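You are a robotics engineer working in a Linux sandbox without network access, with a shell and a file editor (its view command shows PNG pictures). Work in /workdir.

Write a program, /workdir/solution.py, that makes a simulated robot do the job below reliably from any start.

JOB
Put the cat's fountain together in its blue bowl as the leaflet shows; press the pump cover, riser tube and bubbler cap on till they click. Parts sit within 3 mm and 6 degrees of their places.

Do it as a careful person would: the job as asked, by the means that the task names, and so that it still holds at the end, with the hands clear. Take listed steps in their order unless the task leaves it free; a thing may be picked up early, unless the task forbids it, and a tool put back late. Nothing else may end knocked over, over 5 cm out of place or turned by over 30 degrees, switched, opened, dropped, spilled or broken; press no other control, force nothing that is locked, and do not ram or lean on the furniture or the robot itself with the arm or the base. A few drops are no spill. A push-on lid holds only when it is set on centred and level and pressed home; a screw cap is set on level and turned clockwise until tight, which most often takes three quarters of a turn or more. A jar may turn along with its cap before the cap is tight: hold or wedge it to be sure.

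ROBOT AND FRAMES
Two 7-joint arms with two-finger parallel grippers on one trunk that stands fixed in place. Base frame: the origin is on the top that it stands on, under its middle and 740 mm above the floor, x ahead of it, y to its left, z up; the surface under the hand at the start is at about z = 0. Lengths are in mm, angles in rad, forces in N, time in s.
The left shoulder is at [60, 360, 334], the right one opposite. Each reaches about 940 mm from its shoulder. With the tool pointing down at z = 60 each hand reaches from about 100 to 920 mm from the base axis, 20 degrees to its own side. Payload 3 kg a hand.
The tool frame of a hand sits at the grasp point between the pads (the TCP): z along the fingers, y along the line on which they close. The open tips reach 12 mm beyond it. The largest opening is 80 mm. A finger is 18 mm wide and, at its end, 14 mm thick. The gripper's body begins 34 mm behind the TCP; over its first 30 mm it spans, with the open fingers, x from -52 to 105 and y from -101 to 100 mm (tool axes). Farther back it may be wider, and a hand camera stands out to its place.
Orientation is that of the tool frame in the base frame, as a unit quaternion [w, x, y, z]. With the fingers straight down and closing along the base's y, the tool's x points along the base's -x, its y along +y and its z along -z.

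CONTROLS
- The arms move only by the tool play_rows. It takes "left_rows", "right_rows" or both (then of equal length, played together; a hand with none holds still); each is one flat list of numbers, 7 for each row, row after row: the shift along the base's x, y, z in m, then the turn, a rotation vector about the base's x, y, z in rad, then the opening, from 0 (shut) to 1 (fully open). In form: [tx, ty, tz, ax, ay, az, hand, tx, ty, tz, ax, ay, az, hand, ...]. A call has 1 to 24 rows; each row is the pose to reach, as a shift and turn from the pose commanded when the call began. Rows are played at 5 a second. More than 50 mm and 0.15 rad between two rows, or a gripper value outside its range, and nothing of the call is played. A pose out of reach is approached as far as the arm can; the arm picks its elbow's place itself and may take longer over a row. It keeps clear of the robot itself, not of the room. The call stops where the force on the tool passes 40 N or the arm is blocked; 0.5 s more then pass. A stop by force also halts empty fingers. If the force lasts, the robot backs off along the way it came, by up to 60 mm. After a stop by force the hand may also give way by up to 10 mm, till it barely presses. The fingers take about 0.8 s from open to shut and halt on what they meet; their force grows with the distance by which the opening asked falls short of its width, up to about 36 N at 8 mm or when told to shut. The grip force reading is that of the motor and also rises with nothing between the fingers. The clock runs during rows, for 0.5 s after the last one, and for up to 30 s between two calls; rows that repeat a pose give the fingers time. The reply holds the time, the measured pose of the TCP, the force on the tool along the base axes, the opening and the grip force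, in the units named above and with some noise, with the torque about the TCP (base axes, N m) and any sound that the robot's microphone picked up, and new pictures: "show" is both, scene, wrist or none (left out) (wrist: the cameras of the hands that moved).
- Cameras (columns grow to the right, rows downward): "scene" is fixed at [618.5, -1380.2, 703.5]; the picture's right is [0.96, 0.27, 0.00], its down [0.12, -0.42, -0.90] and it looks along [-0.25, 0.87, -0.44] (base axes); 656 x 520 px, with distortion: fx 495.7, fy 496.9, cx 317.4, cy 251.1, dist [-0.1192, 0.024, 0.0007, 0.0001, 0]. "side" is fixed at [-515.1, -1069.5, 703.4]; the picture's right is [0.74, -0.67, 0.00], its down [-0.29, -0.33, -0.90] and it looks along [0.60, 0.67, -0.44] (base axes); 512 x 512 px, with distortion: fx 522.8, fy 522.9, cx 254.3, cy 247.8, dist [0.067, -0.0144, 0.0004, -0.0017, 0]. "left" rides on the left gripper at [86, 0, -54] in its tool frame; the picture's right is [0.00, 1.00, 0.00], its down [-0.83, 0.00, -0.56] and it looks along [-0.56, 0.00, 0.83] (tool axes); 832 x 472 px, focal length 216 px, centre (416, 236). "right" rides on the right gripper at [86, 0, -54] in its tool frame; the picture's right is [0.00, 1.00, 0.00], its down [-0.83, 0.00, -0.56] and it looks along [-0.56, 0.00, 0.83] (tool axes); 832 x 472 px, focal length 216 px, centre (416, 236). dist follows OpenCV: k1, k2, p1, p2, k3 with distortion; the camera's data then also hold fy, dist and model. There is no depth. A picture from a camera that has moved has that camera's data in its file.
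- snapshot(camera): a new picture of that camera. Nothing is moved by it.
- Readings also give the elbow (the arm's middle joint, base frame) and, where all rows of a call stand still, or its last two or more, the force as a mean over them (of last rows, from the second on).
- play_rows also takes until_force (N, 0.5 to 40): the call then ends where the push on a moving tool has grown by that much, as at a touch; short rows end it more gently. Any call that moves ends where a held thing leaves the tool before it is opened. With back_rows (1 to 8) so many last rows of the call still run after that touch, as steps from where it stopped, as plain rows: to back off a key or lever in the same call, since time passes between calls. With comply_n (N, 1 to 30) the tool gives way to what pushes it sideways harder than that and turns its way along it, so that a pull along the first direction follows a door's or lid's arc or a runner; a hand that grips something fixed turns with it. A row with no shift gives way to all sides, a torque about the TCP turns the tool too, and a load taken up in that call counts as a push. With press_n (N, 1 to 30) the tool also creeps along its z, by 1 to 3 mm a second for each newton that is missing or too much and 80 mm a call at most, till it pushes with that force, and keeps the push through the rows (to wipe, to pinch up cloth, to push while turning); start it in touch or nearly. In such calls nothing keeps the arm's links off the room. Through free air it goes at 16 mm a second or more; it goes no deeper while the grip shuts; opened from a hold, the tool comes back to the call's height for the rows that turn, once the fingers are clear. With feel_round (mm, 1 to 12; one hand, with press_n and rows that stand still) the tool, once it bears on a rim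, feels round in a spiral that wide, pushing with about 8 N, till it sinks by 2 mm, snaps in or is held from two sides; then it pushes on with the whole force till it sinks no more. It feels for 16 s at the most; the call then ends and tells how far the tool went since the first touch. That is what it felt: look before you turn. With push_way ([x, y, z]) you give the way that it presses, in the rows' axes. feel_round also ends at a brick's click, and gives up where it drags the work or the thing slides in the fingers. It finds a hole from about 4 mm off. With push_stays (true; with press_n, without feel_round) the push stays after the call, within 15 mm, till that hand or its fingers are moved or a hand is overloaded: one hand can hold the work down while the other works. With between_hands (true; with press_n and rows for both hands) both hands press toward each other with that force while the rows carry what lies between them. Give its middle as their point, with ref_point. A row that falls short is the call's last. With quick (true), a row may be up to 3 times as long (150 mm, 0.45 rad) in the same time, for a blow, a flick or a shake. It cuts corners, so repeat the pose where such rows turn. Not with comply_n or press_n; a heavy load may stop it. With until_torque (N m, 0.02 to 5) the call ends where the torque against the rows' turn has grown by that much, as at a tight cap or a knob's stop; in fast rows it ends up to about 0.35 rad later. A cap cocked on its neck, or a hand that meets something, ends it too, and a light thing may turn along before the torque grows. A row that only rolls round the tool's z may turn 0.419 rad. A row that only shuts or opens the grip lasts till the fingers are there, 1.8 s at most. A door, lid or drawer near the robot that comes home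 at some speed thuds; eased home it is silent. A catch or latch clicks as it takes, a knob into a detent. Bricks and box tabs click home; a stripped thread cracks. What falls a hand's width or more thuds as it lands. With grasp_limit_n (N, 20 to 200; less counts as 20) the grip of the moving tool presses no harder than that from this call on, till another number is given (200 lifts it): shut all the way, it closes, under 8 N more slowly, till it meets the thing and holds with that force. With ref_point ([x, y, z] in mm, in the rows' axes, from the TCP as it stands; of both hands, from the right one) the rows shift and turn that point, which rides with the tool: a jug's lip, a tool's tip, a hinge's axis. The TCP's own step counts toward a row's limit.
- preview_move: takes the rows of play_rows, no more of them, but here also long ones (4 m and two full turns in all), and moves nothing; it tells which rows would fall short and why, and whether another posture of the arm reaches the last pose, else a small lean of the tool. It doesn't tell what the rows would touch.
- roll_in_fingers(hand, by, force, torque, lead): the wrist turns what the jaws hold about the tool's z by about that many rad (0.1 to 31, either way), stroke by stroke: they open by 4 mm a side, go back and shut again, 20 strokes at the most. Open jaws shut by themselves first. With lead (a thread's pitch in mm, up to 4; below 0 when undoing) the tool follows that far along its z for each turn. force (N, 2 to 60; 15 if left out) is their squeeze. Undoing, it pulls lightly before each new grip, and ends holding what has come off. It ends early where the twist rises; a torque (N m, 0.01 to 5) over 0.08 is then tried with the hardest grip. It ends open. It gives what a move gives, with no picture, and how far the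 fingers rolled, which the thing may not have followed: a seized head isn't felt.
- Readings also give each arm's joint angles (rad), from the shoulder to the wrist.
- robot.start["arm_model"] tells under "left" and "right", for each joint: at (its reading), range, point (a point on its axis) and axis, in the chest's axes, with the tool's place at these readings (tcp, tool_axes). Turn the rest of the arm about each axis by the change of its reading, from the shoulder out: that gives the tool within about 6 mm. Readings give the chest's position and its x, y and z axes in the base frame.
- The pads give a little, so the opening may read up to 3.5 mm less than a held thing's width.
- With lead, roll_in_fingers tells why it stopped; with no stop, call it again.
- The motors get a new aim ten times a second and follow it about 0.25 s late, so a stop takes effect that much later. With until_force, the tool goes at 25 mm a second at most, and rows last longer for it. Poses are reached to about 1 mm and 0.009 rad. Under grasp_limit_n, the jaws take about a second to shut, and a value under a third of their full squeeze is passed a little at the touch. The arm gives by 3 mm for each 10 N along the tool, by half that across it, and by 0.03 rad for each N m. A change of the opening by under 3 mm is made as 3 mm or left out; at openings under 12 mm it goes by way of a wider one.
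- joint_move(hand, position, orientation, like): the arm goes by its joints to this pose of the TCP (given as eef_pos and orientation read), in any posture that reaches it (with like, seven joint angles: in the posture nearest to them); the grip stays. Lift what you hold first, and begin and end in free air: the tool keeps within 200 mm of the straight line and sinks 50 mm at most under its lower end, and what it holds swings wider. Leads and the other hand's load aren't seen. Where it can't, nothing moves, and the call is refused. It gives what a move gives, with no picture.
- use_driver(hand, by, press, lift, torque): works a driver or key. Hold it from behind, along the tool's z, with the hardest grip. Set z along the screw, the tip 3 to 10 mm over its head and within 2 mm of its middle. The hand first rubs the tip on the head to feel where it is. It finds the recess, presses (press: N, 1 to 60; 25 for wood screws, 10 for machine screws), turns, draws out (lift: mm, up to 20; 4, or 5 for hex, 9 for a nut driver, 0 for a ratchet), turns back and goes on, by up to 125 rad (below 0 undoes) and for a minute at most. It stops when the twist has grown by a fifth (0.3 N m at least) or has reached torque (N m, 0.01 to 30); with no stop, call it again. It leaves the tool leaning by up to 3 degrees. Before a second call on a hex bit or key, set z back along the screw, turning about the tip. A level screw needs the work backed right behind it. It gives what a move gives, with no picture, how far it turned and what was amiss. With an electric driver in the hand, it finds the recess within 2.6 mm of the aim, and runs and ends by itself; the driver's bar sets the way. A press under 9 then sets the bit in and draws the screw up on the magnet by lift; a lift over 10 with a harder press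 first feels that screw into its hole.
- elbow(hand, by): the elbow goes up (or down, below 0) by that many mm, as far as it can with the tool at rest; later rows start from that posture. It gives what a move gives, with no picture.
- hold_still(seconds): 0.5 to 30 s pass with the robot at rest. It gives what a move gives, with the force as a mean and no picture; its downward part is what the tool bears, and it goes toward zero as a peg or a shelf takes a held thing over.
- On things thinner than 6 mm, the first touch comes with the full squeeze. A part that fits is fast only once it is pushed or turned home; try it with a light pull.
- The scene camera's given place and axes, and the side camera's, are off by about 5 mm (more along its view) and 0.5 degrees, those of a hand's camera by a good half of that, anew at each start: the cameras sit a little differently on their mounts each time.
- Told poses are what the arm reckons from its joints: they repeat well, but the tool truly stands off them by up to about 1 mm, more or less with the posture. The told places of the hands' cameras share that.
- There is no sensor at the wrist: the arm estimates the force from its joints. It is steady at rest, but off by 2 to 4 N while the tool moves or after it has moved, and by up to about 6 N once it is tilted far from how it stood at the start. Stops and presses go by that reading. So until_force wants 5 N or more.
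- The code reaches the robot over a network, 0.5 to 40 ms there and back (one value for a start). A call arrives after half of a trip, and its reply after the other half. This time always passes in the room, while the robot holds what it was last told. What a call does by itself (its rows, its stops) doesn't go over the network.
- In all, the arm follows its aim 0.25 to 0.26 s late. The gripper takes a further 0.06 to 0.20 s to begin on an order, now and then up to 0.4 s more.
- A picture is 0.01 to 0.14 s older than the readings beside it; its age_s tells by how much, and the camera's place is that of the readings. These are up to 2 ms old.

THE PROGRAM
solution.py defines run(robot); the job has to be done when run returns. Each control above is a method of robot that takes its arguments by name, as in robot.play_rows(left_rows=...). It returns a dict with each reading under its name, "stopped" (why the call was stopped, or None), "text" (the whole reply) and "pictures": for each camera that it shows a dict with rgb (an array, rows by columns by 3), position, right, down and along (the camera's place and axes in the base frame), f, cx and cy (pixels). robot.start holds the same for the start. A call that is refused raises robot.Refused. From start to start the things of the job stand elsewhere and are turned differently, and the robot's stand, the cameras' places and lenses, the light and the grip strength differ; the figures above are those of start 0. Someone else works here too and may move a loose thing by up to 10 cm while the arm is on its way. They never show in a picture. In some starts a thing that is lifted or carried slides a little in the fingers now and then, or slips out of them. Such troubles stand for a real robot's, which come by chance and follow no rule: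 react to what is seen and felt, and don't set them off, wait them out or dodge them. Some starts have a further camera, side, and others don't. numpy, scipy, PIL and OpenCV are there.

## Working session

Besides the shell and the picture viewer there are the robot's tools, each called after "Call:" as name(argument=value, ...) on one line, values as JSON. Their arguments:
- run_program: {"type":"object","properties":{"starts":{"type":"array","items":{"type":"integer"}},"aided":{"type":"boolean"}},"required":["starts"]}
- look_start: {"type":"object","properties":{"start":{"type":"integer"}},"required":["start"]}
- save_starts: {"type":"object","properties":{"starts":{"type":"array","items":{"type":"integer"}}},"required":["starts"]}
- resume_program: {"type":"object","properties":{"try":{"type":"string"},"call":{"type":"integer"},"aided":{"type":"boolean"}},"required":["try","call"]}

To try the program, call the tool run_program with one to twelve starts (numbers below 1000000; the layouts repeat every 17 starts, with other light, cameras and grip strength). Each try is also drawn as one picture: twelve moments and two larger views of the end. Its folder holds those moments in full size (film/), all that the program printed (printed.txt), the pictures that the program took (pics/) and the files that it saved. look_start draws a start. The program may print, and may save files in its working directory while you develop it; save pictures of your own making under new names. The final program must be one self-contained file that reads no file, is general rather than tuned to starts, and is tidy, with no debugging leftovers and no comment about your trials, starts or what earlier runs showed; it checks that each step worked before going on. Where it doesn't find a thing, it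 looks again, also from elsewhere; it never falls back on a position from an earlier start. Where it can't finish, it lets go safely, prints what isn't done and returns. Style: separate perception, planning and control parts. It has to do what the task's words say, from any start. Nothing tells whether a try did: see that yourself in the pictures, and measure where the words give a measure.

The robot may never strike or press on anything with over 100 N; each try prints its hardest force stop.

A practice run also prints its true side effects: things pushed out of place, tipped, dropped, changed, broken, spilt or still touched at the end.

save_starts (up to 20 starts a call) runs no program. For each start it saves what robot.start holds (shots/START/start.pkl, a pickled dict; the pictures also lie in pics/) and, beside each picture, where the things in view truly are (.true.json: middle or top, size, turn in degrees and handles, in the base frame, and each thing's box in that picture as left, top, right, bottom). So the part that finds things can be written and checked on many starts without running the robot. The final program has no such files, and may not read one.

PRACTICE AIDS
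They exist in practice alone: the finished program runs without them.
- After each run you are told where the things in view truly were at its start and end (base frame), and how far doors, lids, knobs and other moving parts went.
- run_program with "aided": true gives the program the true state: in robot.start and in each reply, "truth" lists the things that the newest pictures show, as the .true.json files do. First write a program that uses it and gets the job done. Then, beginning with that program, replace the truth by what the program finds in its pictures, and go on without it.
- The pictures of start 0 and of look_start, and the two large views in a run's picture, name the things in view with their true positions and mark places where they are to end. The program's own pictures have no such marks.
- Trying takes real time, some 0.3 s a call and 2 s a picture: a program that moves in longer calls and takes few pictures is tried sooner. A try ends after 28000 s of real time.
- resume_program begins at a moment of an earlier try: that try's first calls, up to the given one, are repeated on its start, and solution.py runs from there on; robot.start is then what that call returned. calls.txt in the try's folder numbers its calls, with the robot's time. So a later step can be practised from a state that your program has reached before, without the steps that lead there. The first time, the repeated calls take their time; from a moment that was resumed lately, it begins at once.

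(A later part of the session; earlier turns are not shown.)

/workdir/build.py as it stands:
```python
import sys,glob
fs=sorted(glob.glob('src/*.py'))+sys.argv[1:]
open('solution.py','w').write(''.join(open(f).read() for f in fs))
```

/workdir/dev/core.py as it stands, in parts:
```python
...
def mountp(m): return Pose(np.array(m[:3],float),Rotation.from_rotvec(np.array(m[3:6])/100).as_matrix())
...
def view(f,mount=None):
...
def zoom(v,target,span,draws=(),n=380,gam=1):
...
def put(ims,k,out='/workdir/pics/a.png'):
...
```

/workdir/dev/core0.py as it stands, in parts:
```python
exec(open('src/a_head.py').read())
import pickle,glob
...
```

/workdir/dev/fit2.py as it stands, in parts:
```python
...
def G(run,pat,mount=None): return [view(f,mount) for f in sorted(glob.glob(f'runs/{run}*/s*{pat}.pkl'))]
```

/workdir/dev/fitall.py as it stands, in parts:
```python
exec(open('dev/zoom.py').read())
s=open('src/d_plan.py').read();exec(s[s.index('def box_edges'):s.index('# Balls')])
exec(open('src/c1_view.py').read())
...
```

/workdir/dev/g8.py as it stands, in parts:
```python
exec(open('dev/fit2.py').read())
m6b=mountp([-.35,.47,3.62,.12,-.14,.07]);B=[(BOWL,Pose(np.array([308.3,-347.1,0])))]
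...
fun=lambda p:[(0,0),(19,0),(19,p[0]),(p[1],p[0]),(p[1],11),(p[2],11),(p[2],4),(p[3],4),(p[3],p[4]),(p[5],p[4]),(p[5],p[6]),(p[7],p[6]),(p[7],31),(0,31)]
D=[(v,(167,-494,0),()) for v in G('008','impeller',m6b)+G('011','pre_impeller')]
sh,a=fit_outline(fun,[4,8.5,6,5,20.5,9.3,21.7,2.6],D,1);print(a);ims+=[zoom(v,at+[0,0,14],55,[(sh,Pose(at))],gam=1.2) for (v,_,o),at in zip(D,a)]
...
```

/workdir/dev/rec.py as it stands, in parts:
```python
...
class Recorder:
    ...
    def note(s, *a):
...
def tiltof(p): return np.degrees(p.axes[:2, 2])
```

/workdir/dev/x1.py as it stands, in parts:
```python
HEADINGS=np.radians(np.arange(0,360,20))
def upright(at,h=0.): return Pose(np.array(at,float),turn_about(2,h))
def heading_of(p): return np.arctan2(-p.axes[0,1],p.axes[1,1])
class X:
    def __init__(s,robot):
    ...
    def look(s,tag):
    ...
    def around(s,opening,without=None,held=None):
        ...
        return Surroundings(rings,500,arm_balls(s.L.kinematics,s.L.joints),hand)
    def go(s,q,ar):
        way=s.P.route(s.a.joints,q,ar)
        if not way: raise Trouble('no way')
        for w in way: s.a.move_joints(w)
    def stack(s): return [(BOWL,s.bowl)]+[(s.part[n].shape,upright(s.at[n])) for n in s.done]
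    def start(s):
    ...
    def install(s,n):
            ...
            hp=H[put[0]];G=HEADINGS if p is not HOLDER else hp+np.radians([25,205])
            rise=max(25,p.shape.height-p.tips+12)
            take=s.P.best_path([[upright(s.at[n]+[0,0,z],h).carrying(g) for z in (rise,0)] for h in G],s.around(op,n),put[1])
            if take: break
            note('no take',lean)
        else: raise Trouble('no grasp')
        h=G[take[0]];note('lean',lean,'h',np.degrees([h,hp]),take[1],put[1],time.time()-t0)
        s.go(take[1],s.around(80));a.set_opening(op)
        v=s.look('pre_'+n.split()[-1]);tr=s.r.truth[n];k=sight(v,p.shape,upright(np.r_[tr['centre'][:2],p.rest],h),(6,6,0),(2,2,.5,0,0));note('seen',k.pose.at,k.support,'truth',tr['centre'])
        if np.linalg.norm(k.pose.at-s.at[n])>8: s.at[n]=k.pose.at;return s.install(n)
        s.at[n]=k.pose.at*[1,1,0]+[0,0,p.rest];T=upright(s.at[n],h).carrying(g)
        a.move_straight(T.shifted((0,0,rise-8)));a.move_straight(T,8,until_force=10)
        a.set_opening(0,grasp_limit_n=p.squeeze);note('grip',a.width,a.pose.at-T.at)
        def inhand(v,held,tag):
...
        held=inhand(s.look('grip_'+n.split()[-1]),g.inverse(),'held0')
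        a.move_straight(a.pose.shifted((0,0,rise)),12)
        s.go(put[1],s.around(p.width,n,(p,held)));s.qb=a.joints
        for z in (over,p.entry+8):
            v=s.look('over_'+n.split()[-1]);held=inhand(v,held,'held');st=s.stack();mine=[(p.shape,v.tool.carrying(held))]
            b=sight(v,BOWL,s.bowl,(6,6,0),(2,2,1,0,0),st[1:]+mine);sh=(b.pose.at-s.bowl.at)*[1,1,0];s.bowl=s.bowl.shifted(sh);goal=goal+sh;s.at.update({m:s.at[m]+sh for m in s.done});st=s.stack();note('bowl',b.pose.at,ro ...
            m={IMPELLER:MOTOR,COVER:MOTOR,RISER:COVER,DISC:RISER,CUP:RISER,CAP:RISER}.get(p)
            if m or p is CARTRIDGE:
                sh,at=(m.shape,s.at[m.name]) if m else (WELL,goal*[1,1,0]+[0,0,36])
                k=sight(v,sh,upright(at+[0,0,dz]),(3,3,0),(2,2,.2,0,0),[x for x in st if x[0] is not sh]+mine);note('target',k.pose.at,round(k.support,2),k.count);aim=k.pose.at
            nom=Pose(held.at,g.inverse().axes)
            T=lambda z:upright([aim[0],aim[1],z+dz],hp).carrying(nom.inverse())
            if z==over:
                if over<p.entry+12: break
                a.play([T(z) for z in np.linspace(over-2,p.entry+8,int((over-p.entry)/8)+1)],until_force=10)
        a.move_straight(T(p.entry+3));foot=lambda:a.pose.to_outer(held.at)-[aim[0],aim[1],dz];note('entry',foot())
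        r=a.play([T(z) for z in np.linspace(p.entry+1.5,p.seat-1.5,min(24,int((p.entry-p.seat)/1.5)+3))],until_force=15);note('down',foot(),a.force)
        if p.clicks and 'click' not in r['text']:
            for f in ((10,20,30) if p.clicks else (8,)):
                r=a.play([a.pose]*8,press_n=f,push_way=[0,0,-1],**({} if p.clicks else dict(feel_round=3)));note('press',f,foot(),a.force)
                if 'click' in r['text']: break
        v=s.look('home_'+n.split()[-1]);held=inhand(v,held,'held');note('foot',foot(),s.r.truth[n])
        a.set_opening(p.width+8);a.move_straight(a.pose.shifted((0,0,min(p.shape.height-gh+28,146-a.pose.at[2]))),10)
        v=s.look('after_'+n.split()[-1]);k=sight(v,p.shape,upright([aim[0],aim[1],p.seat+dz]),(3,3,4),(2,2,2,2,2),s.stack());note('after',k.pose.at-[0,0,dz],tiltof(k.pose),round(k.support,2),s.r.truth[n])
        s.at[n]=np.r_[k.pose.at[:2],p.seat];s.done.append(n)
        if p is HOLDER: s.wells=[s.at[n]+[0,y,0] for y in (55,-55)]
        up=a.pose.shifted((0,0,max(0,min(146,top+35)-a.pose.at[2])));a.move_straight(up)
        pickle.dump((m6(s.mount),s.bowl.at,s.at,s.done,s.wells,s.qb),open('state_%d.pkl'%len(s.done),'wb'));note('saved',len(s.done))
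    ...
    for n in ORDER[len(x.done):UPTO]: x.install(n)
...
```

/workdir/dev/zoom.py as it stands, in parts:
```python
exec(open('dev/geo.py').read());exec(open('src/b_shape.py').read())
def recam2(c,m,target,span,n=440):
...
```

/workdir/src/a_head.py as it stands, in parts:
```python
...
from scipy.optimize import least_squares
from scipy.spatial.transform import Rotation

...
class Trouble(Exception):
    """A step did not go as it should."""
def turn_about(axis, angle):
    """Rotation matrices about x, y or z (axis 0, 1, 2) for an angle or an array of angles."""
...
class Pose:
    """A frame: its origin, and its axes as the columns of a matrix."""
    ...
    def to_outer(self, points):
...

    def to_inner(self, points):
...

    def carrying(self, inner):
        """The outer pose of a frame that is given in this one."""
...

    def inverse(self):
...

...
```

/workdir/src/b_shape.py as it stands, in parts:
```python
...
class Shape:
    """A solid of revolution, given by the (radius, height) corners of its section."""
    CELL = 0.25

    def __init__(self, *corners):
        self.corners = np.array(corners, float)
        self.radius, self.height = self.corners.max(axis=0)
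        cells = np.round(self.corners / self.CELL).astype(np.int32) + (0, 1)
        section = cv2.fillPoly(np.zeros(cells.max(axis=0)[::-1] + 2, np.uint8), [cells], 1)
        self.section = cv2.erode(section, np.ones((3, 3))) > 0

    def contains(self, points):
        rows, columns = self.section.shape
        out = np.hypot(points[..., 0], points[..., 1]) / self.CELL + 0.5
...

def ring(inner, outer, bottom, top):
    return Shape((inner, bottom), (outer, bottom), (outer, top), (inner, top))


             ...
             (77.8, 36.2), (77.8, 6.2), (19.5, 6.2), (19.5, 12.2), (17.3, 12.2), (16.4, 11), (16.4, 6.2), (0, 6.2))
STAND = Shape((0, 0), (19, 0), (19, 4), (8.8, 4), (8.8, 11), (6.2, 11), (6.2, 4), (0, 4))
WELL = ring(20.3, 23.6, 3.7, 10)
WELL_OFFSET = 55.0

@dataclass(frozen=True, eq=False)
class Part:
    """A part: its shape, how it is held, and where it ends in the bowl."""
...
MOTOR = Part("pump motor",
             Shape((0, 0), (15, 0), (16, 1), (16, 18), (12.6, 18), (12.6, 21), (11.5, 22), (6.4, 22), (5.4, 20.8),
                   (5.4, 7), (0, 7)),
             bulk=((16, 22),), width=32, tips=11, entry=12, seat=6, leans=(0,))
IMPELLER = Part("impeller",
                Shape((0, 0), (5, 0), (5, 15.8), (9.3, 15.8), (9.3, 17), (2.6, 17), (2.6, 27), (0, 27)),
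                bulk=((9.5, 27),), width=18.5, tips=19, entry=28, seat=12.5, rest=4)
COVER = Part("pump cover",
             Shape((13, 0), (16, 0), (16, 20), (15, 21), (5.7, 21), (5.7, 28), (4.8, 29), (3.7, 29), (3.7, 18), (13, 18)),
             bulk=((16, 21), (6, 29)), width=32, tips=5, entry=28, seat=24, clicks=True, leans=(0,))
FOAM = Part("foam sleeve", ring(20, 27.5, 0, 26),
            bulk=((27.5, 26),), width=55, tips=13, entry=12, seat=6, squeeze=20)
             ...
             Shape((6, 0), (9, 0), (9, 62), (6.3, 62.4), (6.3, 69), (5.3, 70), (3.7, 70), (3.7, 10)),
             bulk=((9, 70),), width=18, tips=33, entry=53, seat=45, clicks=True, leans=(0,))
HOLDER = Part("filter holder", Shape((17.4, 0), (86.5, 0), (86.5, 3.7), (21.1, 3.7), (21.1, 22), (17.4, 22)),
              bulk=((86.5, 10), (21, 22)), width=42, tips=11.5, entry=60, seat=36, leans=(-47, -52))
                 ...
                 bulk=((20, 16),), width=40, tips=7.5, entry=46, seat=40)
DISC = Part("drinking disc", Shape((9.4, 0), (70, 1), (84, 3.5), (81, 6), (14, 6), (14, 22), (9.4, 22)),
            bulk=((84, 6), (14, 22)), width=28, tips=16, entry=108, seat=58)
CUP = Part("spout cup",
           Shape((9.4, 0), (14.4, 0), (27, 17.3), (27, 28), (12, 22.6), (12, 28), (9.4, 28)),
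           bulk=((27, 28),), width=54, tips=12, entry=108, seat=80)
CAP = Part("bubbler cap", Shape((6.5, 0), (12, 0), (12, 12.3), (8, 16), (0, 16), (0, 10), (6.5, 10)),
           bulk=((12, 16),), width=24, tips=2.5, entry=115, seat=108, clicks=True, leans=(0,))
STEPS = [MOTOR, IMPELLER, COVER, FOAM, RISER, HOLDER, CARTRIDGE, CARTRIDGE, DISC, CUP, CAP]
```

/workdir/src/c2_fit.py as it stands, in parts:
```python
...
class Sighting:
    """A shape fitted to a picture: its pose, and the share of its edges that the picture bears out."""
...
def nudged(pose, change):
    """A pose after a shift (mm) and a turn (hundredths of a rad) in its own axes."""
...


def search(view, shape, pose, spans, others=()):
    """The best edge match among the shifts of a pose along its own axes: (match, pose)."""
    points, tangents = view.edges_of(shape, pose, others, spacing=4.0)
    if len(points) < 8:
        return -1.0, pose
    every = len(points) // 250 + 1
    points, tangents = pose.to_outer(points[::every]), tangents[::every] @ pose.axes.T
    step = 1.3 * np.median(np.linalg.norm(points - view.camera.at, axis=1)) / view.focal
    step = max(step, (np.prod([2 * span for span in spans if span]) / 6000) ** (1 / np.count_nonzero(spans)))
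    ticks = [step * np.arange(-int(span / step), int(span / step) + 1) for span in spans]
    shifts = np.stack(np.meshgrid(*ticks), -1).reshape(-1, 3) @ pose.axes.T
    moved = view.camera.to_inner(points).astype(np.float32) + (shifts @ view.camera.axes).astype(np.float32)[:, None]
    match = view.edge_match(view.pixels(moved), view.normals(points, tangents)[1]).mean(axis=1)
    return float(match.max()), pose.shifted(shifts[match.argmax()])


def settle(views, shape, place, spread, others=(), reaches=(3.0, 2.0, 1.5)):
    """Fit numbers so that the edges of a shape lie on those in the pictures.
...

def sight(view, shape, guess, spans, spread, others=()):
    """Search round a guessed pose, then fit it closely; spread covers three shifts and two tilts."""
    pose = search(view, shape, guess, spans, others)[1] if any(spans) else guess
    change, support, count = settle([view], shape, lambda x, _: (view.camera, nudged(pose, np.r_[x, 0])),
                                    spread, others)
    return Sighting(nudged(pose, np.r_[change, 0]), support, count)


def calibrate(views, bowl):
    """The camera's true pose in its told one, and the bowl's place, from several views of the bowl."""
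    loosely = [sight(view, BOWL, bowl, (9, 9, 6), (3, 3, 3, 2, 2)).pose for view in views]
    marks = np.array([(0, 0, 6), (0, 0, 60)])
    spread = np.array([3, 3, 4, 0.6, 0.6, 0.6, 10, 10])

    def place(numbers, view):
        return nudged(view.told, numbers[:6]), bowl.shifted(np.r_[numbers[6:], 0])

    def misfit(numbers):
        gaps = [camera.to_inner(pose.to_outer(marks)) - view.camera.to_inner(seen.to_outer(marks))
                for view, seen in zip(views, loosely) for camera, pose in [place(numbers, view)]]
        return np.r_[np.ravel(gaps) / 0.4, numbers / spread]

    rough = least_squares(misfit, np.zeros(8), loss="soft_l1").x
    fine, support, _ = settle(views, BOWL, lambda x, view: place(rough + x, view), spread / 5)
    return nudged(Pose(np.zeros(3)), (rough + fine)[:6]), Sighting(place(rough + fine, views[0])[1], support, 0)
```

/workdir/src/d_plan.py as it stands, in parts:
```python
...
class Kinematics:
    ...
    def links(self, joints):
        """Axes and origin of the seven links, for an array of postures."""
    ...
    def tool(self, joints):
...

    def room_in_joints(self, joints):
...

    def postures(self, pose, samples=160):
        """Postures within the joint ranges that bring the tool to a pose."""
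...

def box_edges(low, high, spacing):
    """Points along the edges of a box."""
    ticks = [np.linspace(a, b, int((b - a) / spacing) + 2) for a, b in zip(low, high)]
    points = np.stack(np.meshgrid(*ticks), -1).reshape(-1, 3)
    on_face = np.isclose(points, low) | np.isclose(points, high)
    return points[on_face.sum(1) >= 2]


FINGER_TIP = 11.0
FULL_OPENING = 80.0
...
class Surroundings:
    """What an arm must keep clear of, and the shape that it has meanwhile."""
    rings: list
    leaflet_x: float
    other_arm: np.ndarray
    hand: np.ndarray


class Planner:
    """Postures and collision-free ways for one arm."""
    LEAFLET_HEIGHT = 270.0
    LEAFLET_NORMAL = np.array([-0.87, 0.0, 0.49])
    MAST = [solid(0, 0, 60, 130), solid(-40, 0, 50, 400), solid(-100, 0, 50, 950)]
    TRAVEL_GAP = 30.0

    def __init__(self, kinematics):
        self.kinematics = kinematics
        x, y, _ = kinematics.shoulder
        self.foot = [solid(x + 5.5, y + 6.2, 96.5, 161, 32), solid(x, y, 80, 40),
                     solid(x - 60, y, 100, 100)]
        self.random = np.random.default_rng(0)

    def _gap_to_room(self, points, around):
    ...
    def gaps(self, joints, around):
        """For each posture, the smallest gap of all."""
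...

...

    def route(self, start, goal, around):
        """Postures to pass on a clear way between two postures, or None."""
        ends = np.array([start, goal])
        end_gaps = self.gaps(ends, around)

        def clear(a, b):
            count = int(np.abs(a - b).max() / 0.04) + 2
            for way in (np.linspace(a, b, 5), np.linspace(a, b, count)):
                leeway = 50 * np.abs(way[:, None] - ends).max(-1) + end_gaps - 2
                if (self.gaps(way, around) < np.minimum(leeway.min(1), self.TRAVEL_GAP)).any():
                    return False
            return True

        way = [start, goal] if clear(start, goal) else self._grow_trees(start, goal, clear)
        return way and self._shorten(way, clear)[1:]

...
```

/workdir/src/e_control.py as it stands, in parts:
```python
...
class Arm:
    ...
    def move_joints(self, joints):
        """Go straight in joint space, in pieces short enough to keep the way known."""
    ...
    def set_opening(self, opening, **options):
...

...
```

View /workdir/pics/a.png

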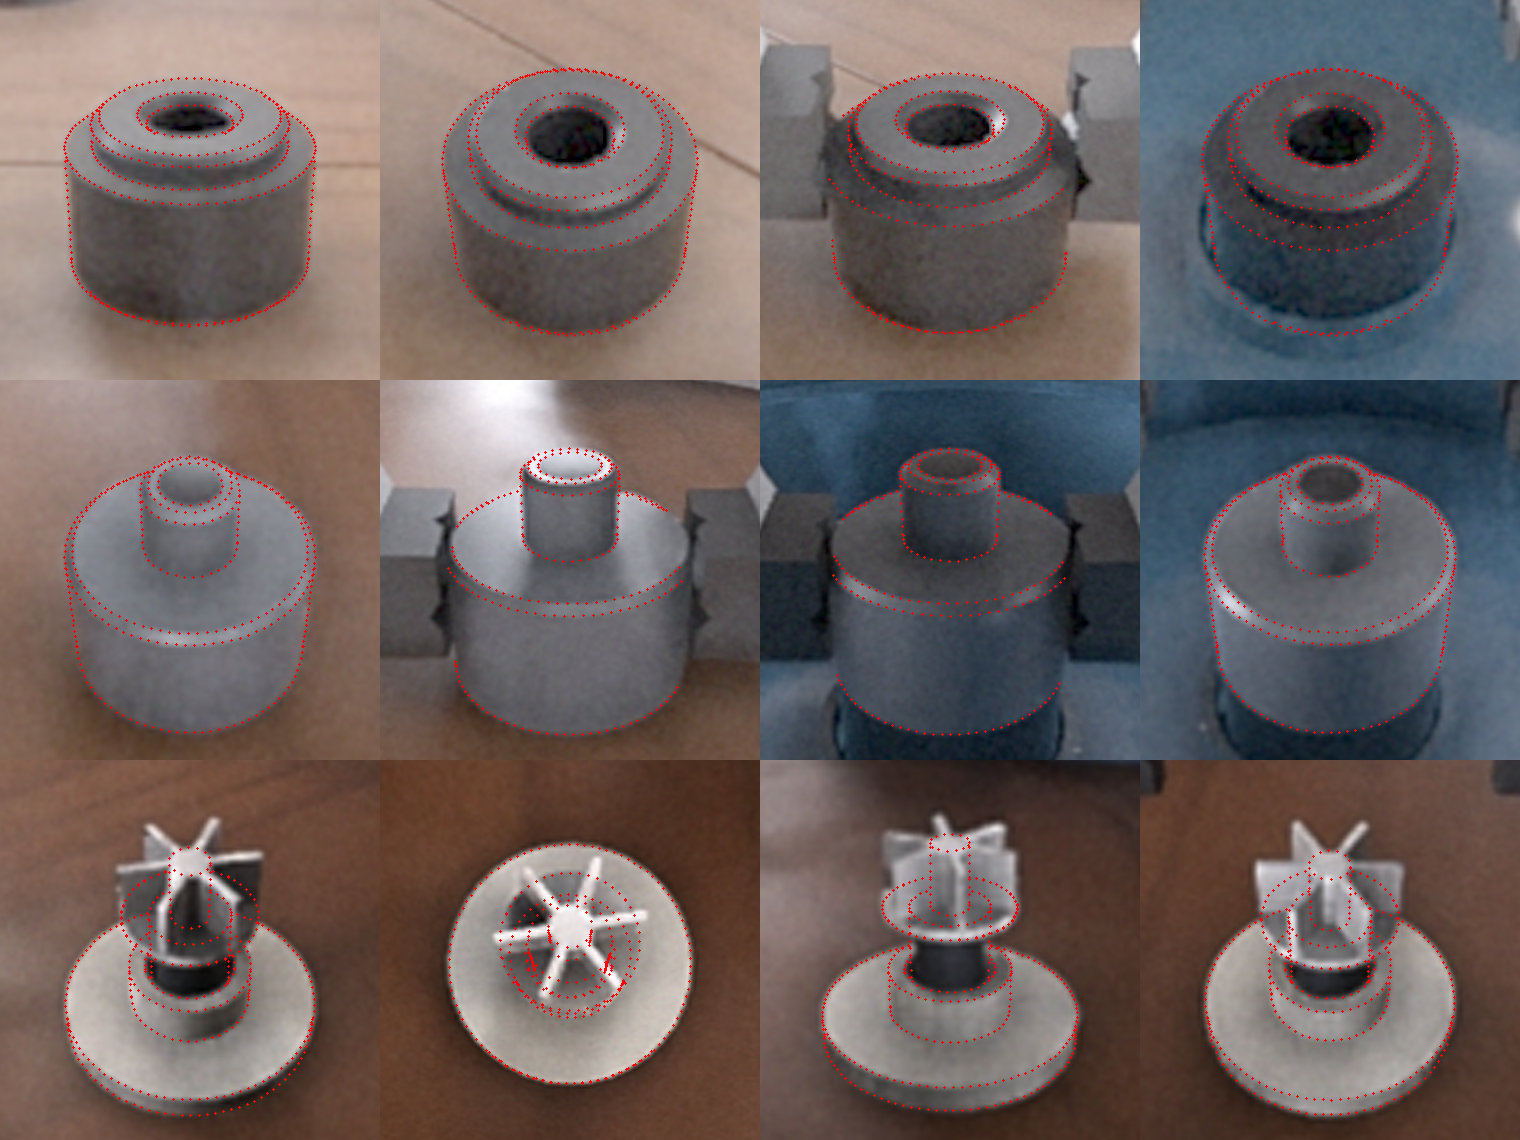

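```bash
cd /workdir; python3 - <<'EOF'
s=open('src/b_shape.py').read()
s=s.replace('''    CELL = 0.25

''','''    CELL = 0.25
    period = 0.0

''')
s=s.replace('''def ring(inner''','''class Block:
    """A box between two corners."""

    def __init__(self, low, high):
        self.low, self.high = np.array(low, float), np.array(high, float)

    def contains(self, points):
        return ((points > self.low + 0.2) & (points < self.high - 0.2)).all(-1)

    def edges(self, eye, spacing):
        points = box_edges(self.low, self.high, spacing)
        along = ~(np.isclose(points, self.low) | np.isclose(points, self.high))
        return points[along.any(1)], along[along.any(1)].astype(float)


class Compound:
    """A round body with features that repeat about its axis."""

    def __init__(self, body, repeats, features):
        self.radius, self.height, self.period = body.radius, body.height, 2 * np.pi / repeats
        self.members = [(body, Pose(np.zeros(3)))] + [
            (shape, Pose(turn @ at, turn)) for shape, at in features
            for turn in turn_about(2, self.period * np.arange(repeats))]

    def contains(self, points):
        return np.any([shape.contains(pose.to_inner(points)) for shape, pose in self.members], axis=0)

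    def edges(self, eye, spacing):
        found = [(pose, *shape.edges(pose.to_inner(eye), spacing)) for shape, pose in self.members]
        return (np.vstack([pose.to_outer(points) for pose, points, _ in found]),
                np.vstack([tangents @ pose.axes.T for pose, _, tangents in found]))


def ring(inner''')
s=s.replace("(8.8, 4), (8.8, 11), (6.2, 11), (6.2, 4)","(9, 4), (9, 11), (6.3, 11), (6.3, 4)")
s=s.replace("(11.5, 22), (6.4, 22), (5.4, 20.8),\n                   (5.4, 7), (0, 7))","(11.5, 22), (6.6, 22), (5.5, 20.8),\n                   (5.5, 5.5), (0, 5.5))")
s=s.replace("Shape((0, 0), (5, 0), (5, 15.8), (9.3, 15.8), (9.3, 17), (2.6, 17), (2.6, 27), (0, 27)),","Compound(Shape((0, 0), (5, 0), (5, 16.6), (9.5, 16.6), (9.5, 17.6), (2.5, 17.6), (2.5, 27), (0, 27)),\n                         6, [(Block((2.4, -0.6, 17.6), (9.5, 0.6, 27)), (0, 0, 0))]),").replace("seat=12.5","seat=11.5").replace("tips=19,","tips=19.5,")
s=s.replace("(16, 20), (15, 21), (5.7, 21), (5.7, 28), (4.8, 29), (3.7, 29), (3.7, 18), (13, 18))","(16, 18), (15, 19), (6, 19), (6, 28), (5, 29), (3.9, 29), (3.9, 17), (13, 17))").replace("bulk=((16, 21), (6, 29))","bulk=((16, 19), (6, 29))")
s=s.replace("entry=53, seat=45","entry=53, seat=43")
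s=s.replace("Shape((17.4, 0), (86.5, 0), (86.5, 3.7), (21.1, 3.7), (21.1, 22), (17.4, 22)),","\n              Compound(Shape((17.4, 0), (86.5, 0), (86.5, 3.8), (21.1, 3.8), (21.1, 22), (17.4, 22)),\n                       2, [(WELL, (WELL_OFFSET, 0, 0))]),")
s=s.replace("Shape((9.4, 0), (70, 1), (84, 3.5), (81, 6),","Shape((9.4, 0), (17, 0), (17, 3), (84, 3), (81, 6),").replace("entry=108, seat=58","entry=105, seat=55").replace("entry=108, seat=80","entry=105, seat=77").replace("entry=115, seat=108","entry=113, seat=105")
open('src/b_shape.py','w').write(s)

s=open('src/d_plan.py').read()
a=s.index('def box_edges');b=s.index('FINGER_TIP =')
be=s[a:b];s=s[:a]+s[b:]
h=open('src/a_head.py').read()
h=h.replace('@dataclass(frozen=True, eq=False)\nclass Pose',be+'@dataclass(frozen=True, eq=False)\nclass Pose').replace("from scipy.spatial","from scipy.sparse.csgraph import dijkstra\nfrom scipy.spatial")
h+='''

def heading_of(axes):
    """The heading of a tool, as tool_axes takes it."""
    return np.arctan2(-axes[0, 1], axes[1, 1])


def upright(at, heading=0.0):
    return Pose(np.array(at, float), turn_about(2, heading))
'''
open('src/a_head.py','w').write(h)
s=s[:s.index('    def route(self')]+'''    def route(self, start, goal, around, level=False):
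        """Postures to pass on a clear way between two postures, or None.

        With level, the tool keeps its lean and stays low, so that what it holds remains upright.
        """
        nodes = np.array([start, goal])
        ends = [self.kinematics.tool(joints) for joints in nodes]
        end_gaps = self.gaps(nodes, around)
        ceiling = max(pose.at[2] for pose in ends) + 80

        def clear(way):
            axes, at = self.kinematics.links(way)[-1]
            if level and (at[:, 2].max() > ceiling or (axes[:, 2] @ ends[0].axes[2]).min() < 0.9):
                return False
            leeway = 40 * np.abs(way[:, None] - nodes[:2]).max(-1) + end_gaps - 2
            return (self.gaps(way, around) >= np.minimum(leeway.min(1), around.travel_gap)).all()

        verdicts = {}
        for _ in range(5):
            way = self._shortest_way(nodes, clear, verdicts)
            if way:
                return way
            more = [self._level_posture(start, goal, *ends) if level else self._any_posture(start, goal)
                    for _ in range(40)]
            nodes = np.vstack([nodes, *(joints for joints in more if joints is not None and clear(joints[None]))])
        return None

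    def _any_posture(self, start, goal):
        joints = start + self.random.random() * (goal - start)
        joints += self.random.normal(size=7) * self.random.uniform(0.1, 0.7)
        return np.clip(joints, self.kinematics.low + 0.08, self.kinematics.high - 0.08)

    def _level_posture(self, start, goal, first, last):
        share = np.clip(self.random.uniform(-0.2, 1.2), 0, 1)
        between = start + share * (goal - start)
        at = first.at + share * (last.at - first.at)
        at[:2] += self.random.normal(size=2) * self.random.uniform(0, 70)
        at[2] = self.random.uniform(at[2], max(first.at[2], last.at[2]) + 45)
        turn = heading_of(self.kinematics.tool(between).axes) - heading_of(first.axes) + 0.3 * self.random.normal()
        options = self.kinematics.postures(Pose(at, turn_about(2, turn) @ first.axes), 60)
        options = options[self.kinematics.room_in_joints(options) > 0.04]
        return options[np.linalg.norm(options - between, axis=1).argmin()] if len(options) else None

    def _shortest_way(self, nodes, clear, verdicts):
        """The shortest clear way from the first node to the second; steps are checked only as needed."""
        tools = self.kinematics.links(nodes)[-1][1]
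        lengths = (0.3 + np.linalg.norm((nodes[:, None] - nodes) * (1, 1, 1, 1, 1, 1, 0.3), axis=-1) ** 1.3
                   + np.linalg.norm(tools[:, None] - tools, axis=-1) / 200)
        for _ in range(200):
            for step in (step for step, good in verdicts.items() if not good):
                lengths[step] = lengths[step[::-1]] = np.inf
            before, way = dijkstra(lengths, indices=1, return_predecessors=True)[1], [0]
            if before[0] < 0:
                return None
            while way[-1] != 1:
                way.append(before[way[-1]])
            for step in zip(way, way[1:]):
                if step not in verdicts:
                    a, b = nodes[list(step)]
                    verdicts[step] = all(clear(np.linspace(a, b, count))
                                         for count in (5, int(np.abs(a - b).max() / 0.03) + 2))
                if not verdicts[step]:
                    break
            else:
                return list(nodes[way[1:]])
        return None
'''
s=s.replace("    TRAVEL_GAP = 30.0\n","").replace("    hand: np.ndarray\n","    hand: np.ndarray\n    travel_gap: float = 25.0\n")
open('src/d_plan.py','w').write(s)

s=open('src/c2_fit.py').read()
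a=s.index('def sight(');b=s.index('def calibrate')
s=s[:a]+'''def sight(view, shape, guess, spans, spread, others=(), any_turn=False):
    """Search round a guessed pose, then fit it closely; spread covers three shifts and two tilts."""
    turns = np.arange(0, shape.period, 3 / shape.radius + 0.03) if any_turn and shape.period else [0.0]
    tries = [guess.carrying(upright((0, 0, 0), turn)) for turn in turns]
    pose = max((search(view, shape, pose, spans, others, guess.axes) for pose in tries), key=lambda found: found[0])[1]
    frame, turn = Pose(pose.at, guess.axes), Pose(np.zeros(3), guess.axes.T @ pose.axes)
    change, support, count = settle([view], shape, lambda x, _: (view.camera, nudged(frame, x).carrying(turn)),
                                    np.r_[spread, 10 if shape.period else 0], others)
    return Sighting(nudged(frame, change).carrying(turn), support, count)


'''+s[b:]
s=s.replace("def search(view, shape, pose, spans, others=()):","def search(view, shape, pose, spans, others, axes):").replace("of a pose along its own axes","of a pose along the given axes").replace("reshape(-1, 3) @ pose.axes.T","reshape(-1, 3) @ axes.T")
s=s.replace("** (1 / np.count_nonzero(spans)))","** (1 / max(np.count_nonzero(spans), 1)))")
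open('src/c2_fit.py','w').write(s)
EOF
cat > dev/t6.py <<'EOF'
exec(open('dev/fit2.py').read())
ims=[]
for v,at in zip(G('011','_impeller'),[(167,-494,4),(167,-494,4),None,None,(308,-347,11.5),(308,-347,11.5)]):
    at=v.tool.to_outer((-3,0,30)) if at is None else at;t=time.time()
    O=[(STAND,upright((166.8,-493.8,0))),(MOTOR.shape,upright((308,-347,6)))]
    k=sight(v,IMPELLER.shape,upright(at,heading_of(v.tool.axes)),(5,1.5,3),(2,2,2,0,0),O,True);print(k.pose.at,v.tool.to_inner(k.pose.at),round(k.support,2),k.count,time.time()-t)
    ims.append(zoom(v,k.pose.at+[0,0,14],45,[(IMPELLER.shape,k.pose)]))
for v in G('008','holder',mountp([-.35,.47,3.62,.12,-.14,.07]))[:2]:
    t=time.time();k=sight(v,HOLDER.shape,upright((377,-563,0)),(5,5,0),(2,2,1,0,0),(),True);print(k.pose.at,np.degrees(heading_of(k.pose.axes)),k.support,time.time()-t)
    ims.append(zoom(v,k.pose.at+[0,0,14],200,[(HOLDER.shape,k.pose)]))
put(ims,4)
EOF
python3 dev/t6.py
```

```text
[ 166.62 -492.94    3.4 ] [-1.17  0.2  55.3 ] 0.67 249 0.06935620307922363
[ 164.94 -490.63    1.75] [-7.19  0.12 31.95] 0.6 222 0.07643365859985352
[ 303.52 -349.34   63.88] [-6.99 -0.74 32.1 ] 0.66 248 0.07797837257385254
[ 302.86 -349.75   31.09] [-6.76 -0.61 31.72] 0.64 242 0.07755446434020996
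[ 308.35 -347.1    11.04] [-2.88 -0.49 29.69] 0.64 197 0.07416510581970215
[ 307.6  -346.36   10.97] [-3.   -1.76 53.55] 0.79 209 0.06546998023986816
[ 375.58 -560.42    0.23] 114.95093336684118 0.8074814081192017 1.0774080753326416
[ 375.34 -560.56    0.09] 114.95403279818333 0.8735219240188599 0.9392399787902832
```

View /workdir/pics/a.png

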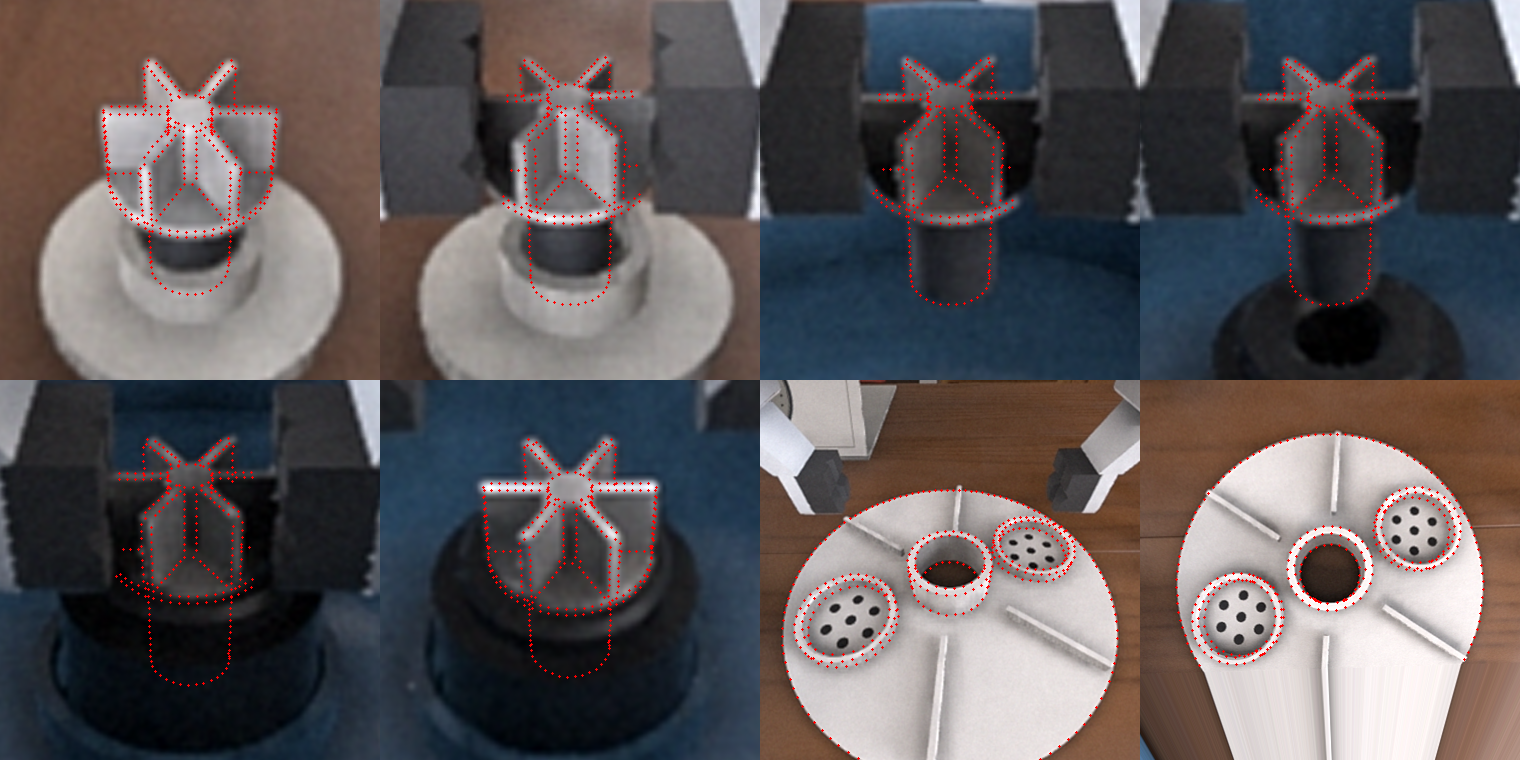

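```bash
cd /workdir; python3 - <<'EOF'
s=open('dev/x1.py').read()
s=s.replace("def upright(at,h=0.): return Pose(np.array(at,float),turn_about(2,h))\ndef heading_of(p): return np.arctan2(-p.axes[0,1],p.axes[1,1])\n","")
s=s.replace("""    def go(s,q,ar):
        way=s.P.route(s.a.joints,q,ar)
        if not way: raise Trouble('no way')
        for w in way: s.a.move_joints(w)
""","""    def go(s,q,ar,level=False):
        for i in range(4):
            t=time.time();way=level and s.P.route(s.a.joints,q,replace(ar,travel_gap=10),True)
            if level and not way: s.r.note('no level way')
            way=way or s.P.route(s.a.joints,q,ar);s.r.note('route',way and len(way),round(time.time()-t,1))
            if not way: continue
            try:
                for w in way: s.a.move_joints(w)
                return
            except s.r.Refused: pass
        raise Trouble('no way')
""")
s=s.replace("s.go(put[1],s.around(p.width,n,(p,held)))","s.go(put[1],s.around(p.width,n,(p,held)),True)")
s=s.replace("k=sight(v,p.shape,upright(np.r_[tr['centre'][:2],p.rest],h),(6,6,0),(2,2,.5,0,0));","k=sight(v,p.shape,upright(np.r_[tr['centre'][:2],p.rest],h),(6,6,0),(2,2,.2,0,0),[(STAND,upright(s.at['impeller stand']))],True);seen=k.pose;")
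s=s.replace("a.set_opening(0,grasp_limit_n=p.squeeze)","a.set_opening(53 if p is FOAM else 0,grasp_limit_n=p.squeeze)")
s=s.replace("""        def inhand(v,held,tag):
            k=sight(v,p.shape,v.tool.carrying(held),(4,0,4),(2,.7,2,.2,.4));r=v.tool.inverse().carrying(k.pose);note(tag,g.carrying(r).at,tiltof(g.carrying(r)),round(k.support,2),k.count);return r
        held=inhand(s.look('grip_'+n.split()[-1]),g.inverse(),'held0')
""","""        def inhand(v,held,tag):
            G=v.tool.carrying(held);G=upright(G.at,heading_of(v.tool.axes)) if not p.shape.period else G;O=s.stack()+[(STAND,upright(s.at['impeller stand']))]
            k=sight(v,p.shape,G,(2,1,0),(2,2,.1,.1,.1),O,p is IMPELLER);r=v.tool.inverse().carrying(k.pose)
            k2=sight(v,p.shape,k.pose,(5,0,5),(2,2,3,1,3),O);r2=g.carrying(v.tool.inverse().carrying(k2.pose))
            note(tag,g.carrying(r).at,round(k.support,2),k.count,'free',r2.at,tiltof(r2),round(k2.support,2));return r if k2.support<k.support+.12 else g.inverse().carrying(r2)
        v=s.look('grip_'+n.split()[-1]);held=inhand(v,v.tool.inverse().carrying(seen),'held0')
""")
s=s.replace("'click' not in r['text']","'snap' not in r['text']").replace("if 'click' in r['text']","if 'snap' in r['text']").replace("(10,20,30) if","(15,22,30) if")
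s=s.replace("k=sight(v,p.shape,upright([aim[0],aim[1],p.seat+dz]),(3,3,4),(2,2,2,2,2),s.stack())","k=sight(v,p.shape,upright([aim[0],aim[1],p.seat+dz]),(1.5,1.5,7),(1,1,2,1,1),s.stack(),True)")
s=s.replace("if p is HOLDER: s.wells=[s.at[n]+[0,y,0] for y in (55,-55)]","if p is HOLDER: s.wells=[k.pose.to_outer((y,0,0)) for y in (55,-55)]")
s=s.replace("RESUME='/workdir/runs/009_start6/state_1.pkl';UPTO=5","RESUME=None;UPTO=11")
open('dev/x1.py','w').write(s)
EOF
python3 build.py dev/rec.py dev/x1.py; python3 -c "import solution"
```

```text
(no output)
```

Call:
run_program(starts=[6], aided=true)

```text
start 6: the program crashed; ended at 195 s after 156 calls; force stops 0; side effects: none; picture: runs/012_start6/film.png
truly, at the start (base frame, mm): fountain bowl middle [311.0, -349.0, 30.0], turned -90.0 degrees; pump motor middle [268.0, -153.0, 11.0], turned -87.0 degrees; impeller middle [167.0, -494.0, 18.0], turned -110.0 degrees; foam sleeve middle [213.0, -579.0, 13.0], turned -87.0 degrees; filter holder middle [375.0, -560.0, 11.0], turned -65.0 degrees; charcoal cartridge middle [129.0, -559.0, 8.0], turned -75.0 degrees; charcoal cartridge middle [177.0, -726.0, 8.0], turned -99.0 degrees; drinking disc middle [394.0, -135.0, 11.0], turned -94.0 degrees; spout cup middle [141.0, -66.0, 14.0], turned -77.0 degrees; pump cover middle [151.0, -191.0, 15.0], turned -125.0 degrees; riser tube middle [402.0, -712.0, 35.0], turned -120.0 degrees; bubbler cap middle [205.0, -779.0, 8.0], turned -102.0 degrees; fountain leaflet middle [607.0, -278.0, 133.0], turned -90.0 degrees; impeller stand middle [167.0, -494.0, 6.0], turned -110.0 degrees
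truly, at the end (base frame, mm): fountain bowl middle [311.0, -349.0, 30.0], turned -90.0 degrees; pump motor middle [311.0, -349.0, 17.0], turned -107.0 degrees; impeller middle [311.0, -349.0, 25.0], turned -9.0 degrees; foam sleeve middle [311.0, -348.0, 19.0], turned -27.0 degrees; filter holder middle [311.0, -348.0, 47.0], turned -89.0 degrees; charcoal cartridge middle [129.0, -559.0, 8.0], turned -75.0 degrees; charcoal cartridge middle [177.0, -726.0, 8.0], turned -99.0 degrees; drinking disc middle [394.0, -135.0, 11.0], turned -94.0 degrees; spout cup middle [141.0, -66.0, 14.0], turned -77.0 degrees; pump cover middle [311.0, -349.0, 39.0], turned -164.0 degrees; riser tube middle [311.0, -349.0, 78.0], turned 140.0 degrees; bubbler cap middle [205.0, -779.0, 8.0], turned -102.0 degrees; impeller stand middle [167.0, -494.0, 6.0], turned -110.0 degrees; yellow t-shirt middle [416.0, 261.0, 2.0], its own corners (two of the hem, then the upper outer ends) [[166.0, 398.0, 2.0], [207.0, 67.0, 2.0], [561.0, 24.0, 3.0], [499.0, 525.0, 3.0]], the middle of its top edge [617.0, 285.0, 2.0], 100% lying open; fountain leaflet middle [607.0, -278.0, 133.0], turned -90.0 degrees; white clothespin middle [235.0, 15.0, 8.0], turned 14.0 degrees
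Traceback (most recent call last):
  File "solution.py", line 930, in run
    for n in ORDER[len(x.done):UPTO]: x.install(n)
                                      ~~~~~~~~~^^^
  File "solution.py", line 883, in install
    else: raise Trouble('no grasp')
          ^^^^^^^^^^^^^^^^^^^^^^^^^
<run_path>.Trouble: no grasp
```

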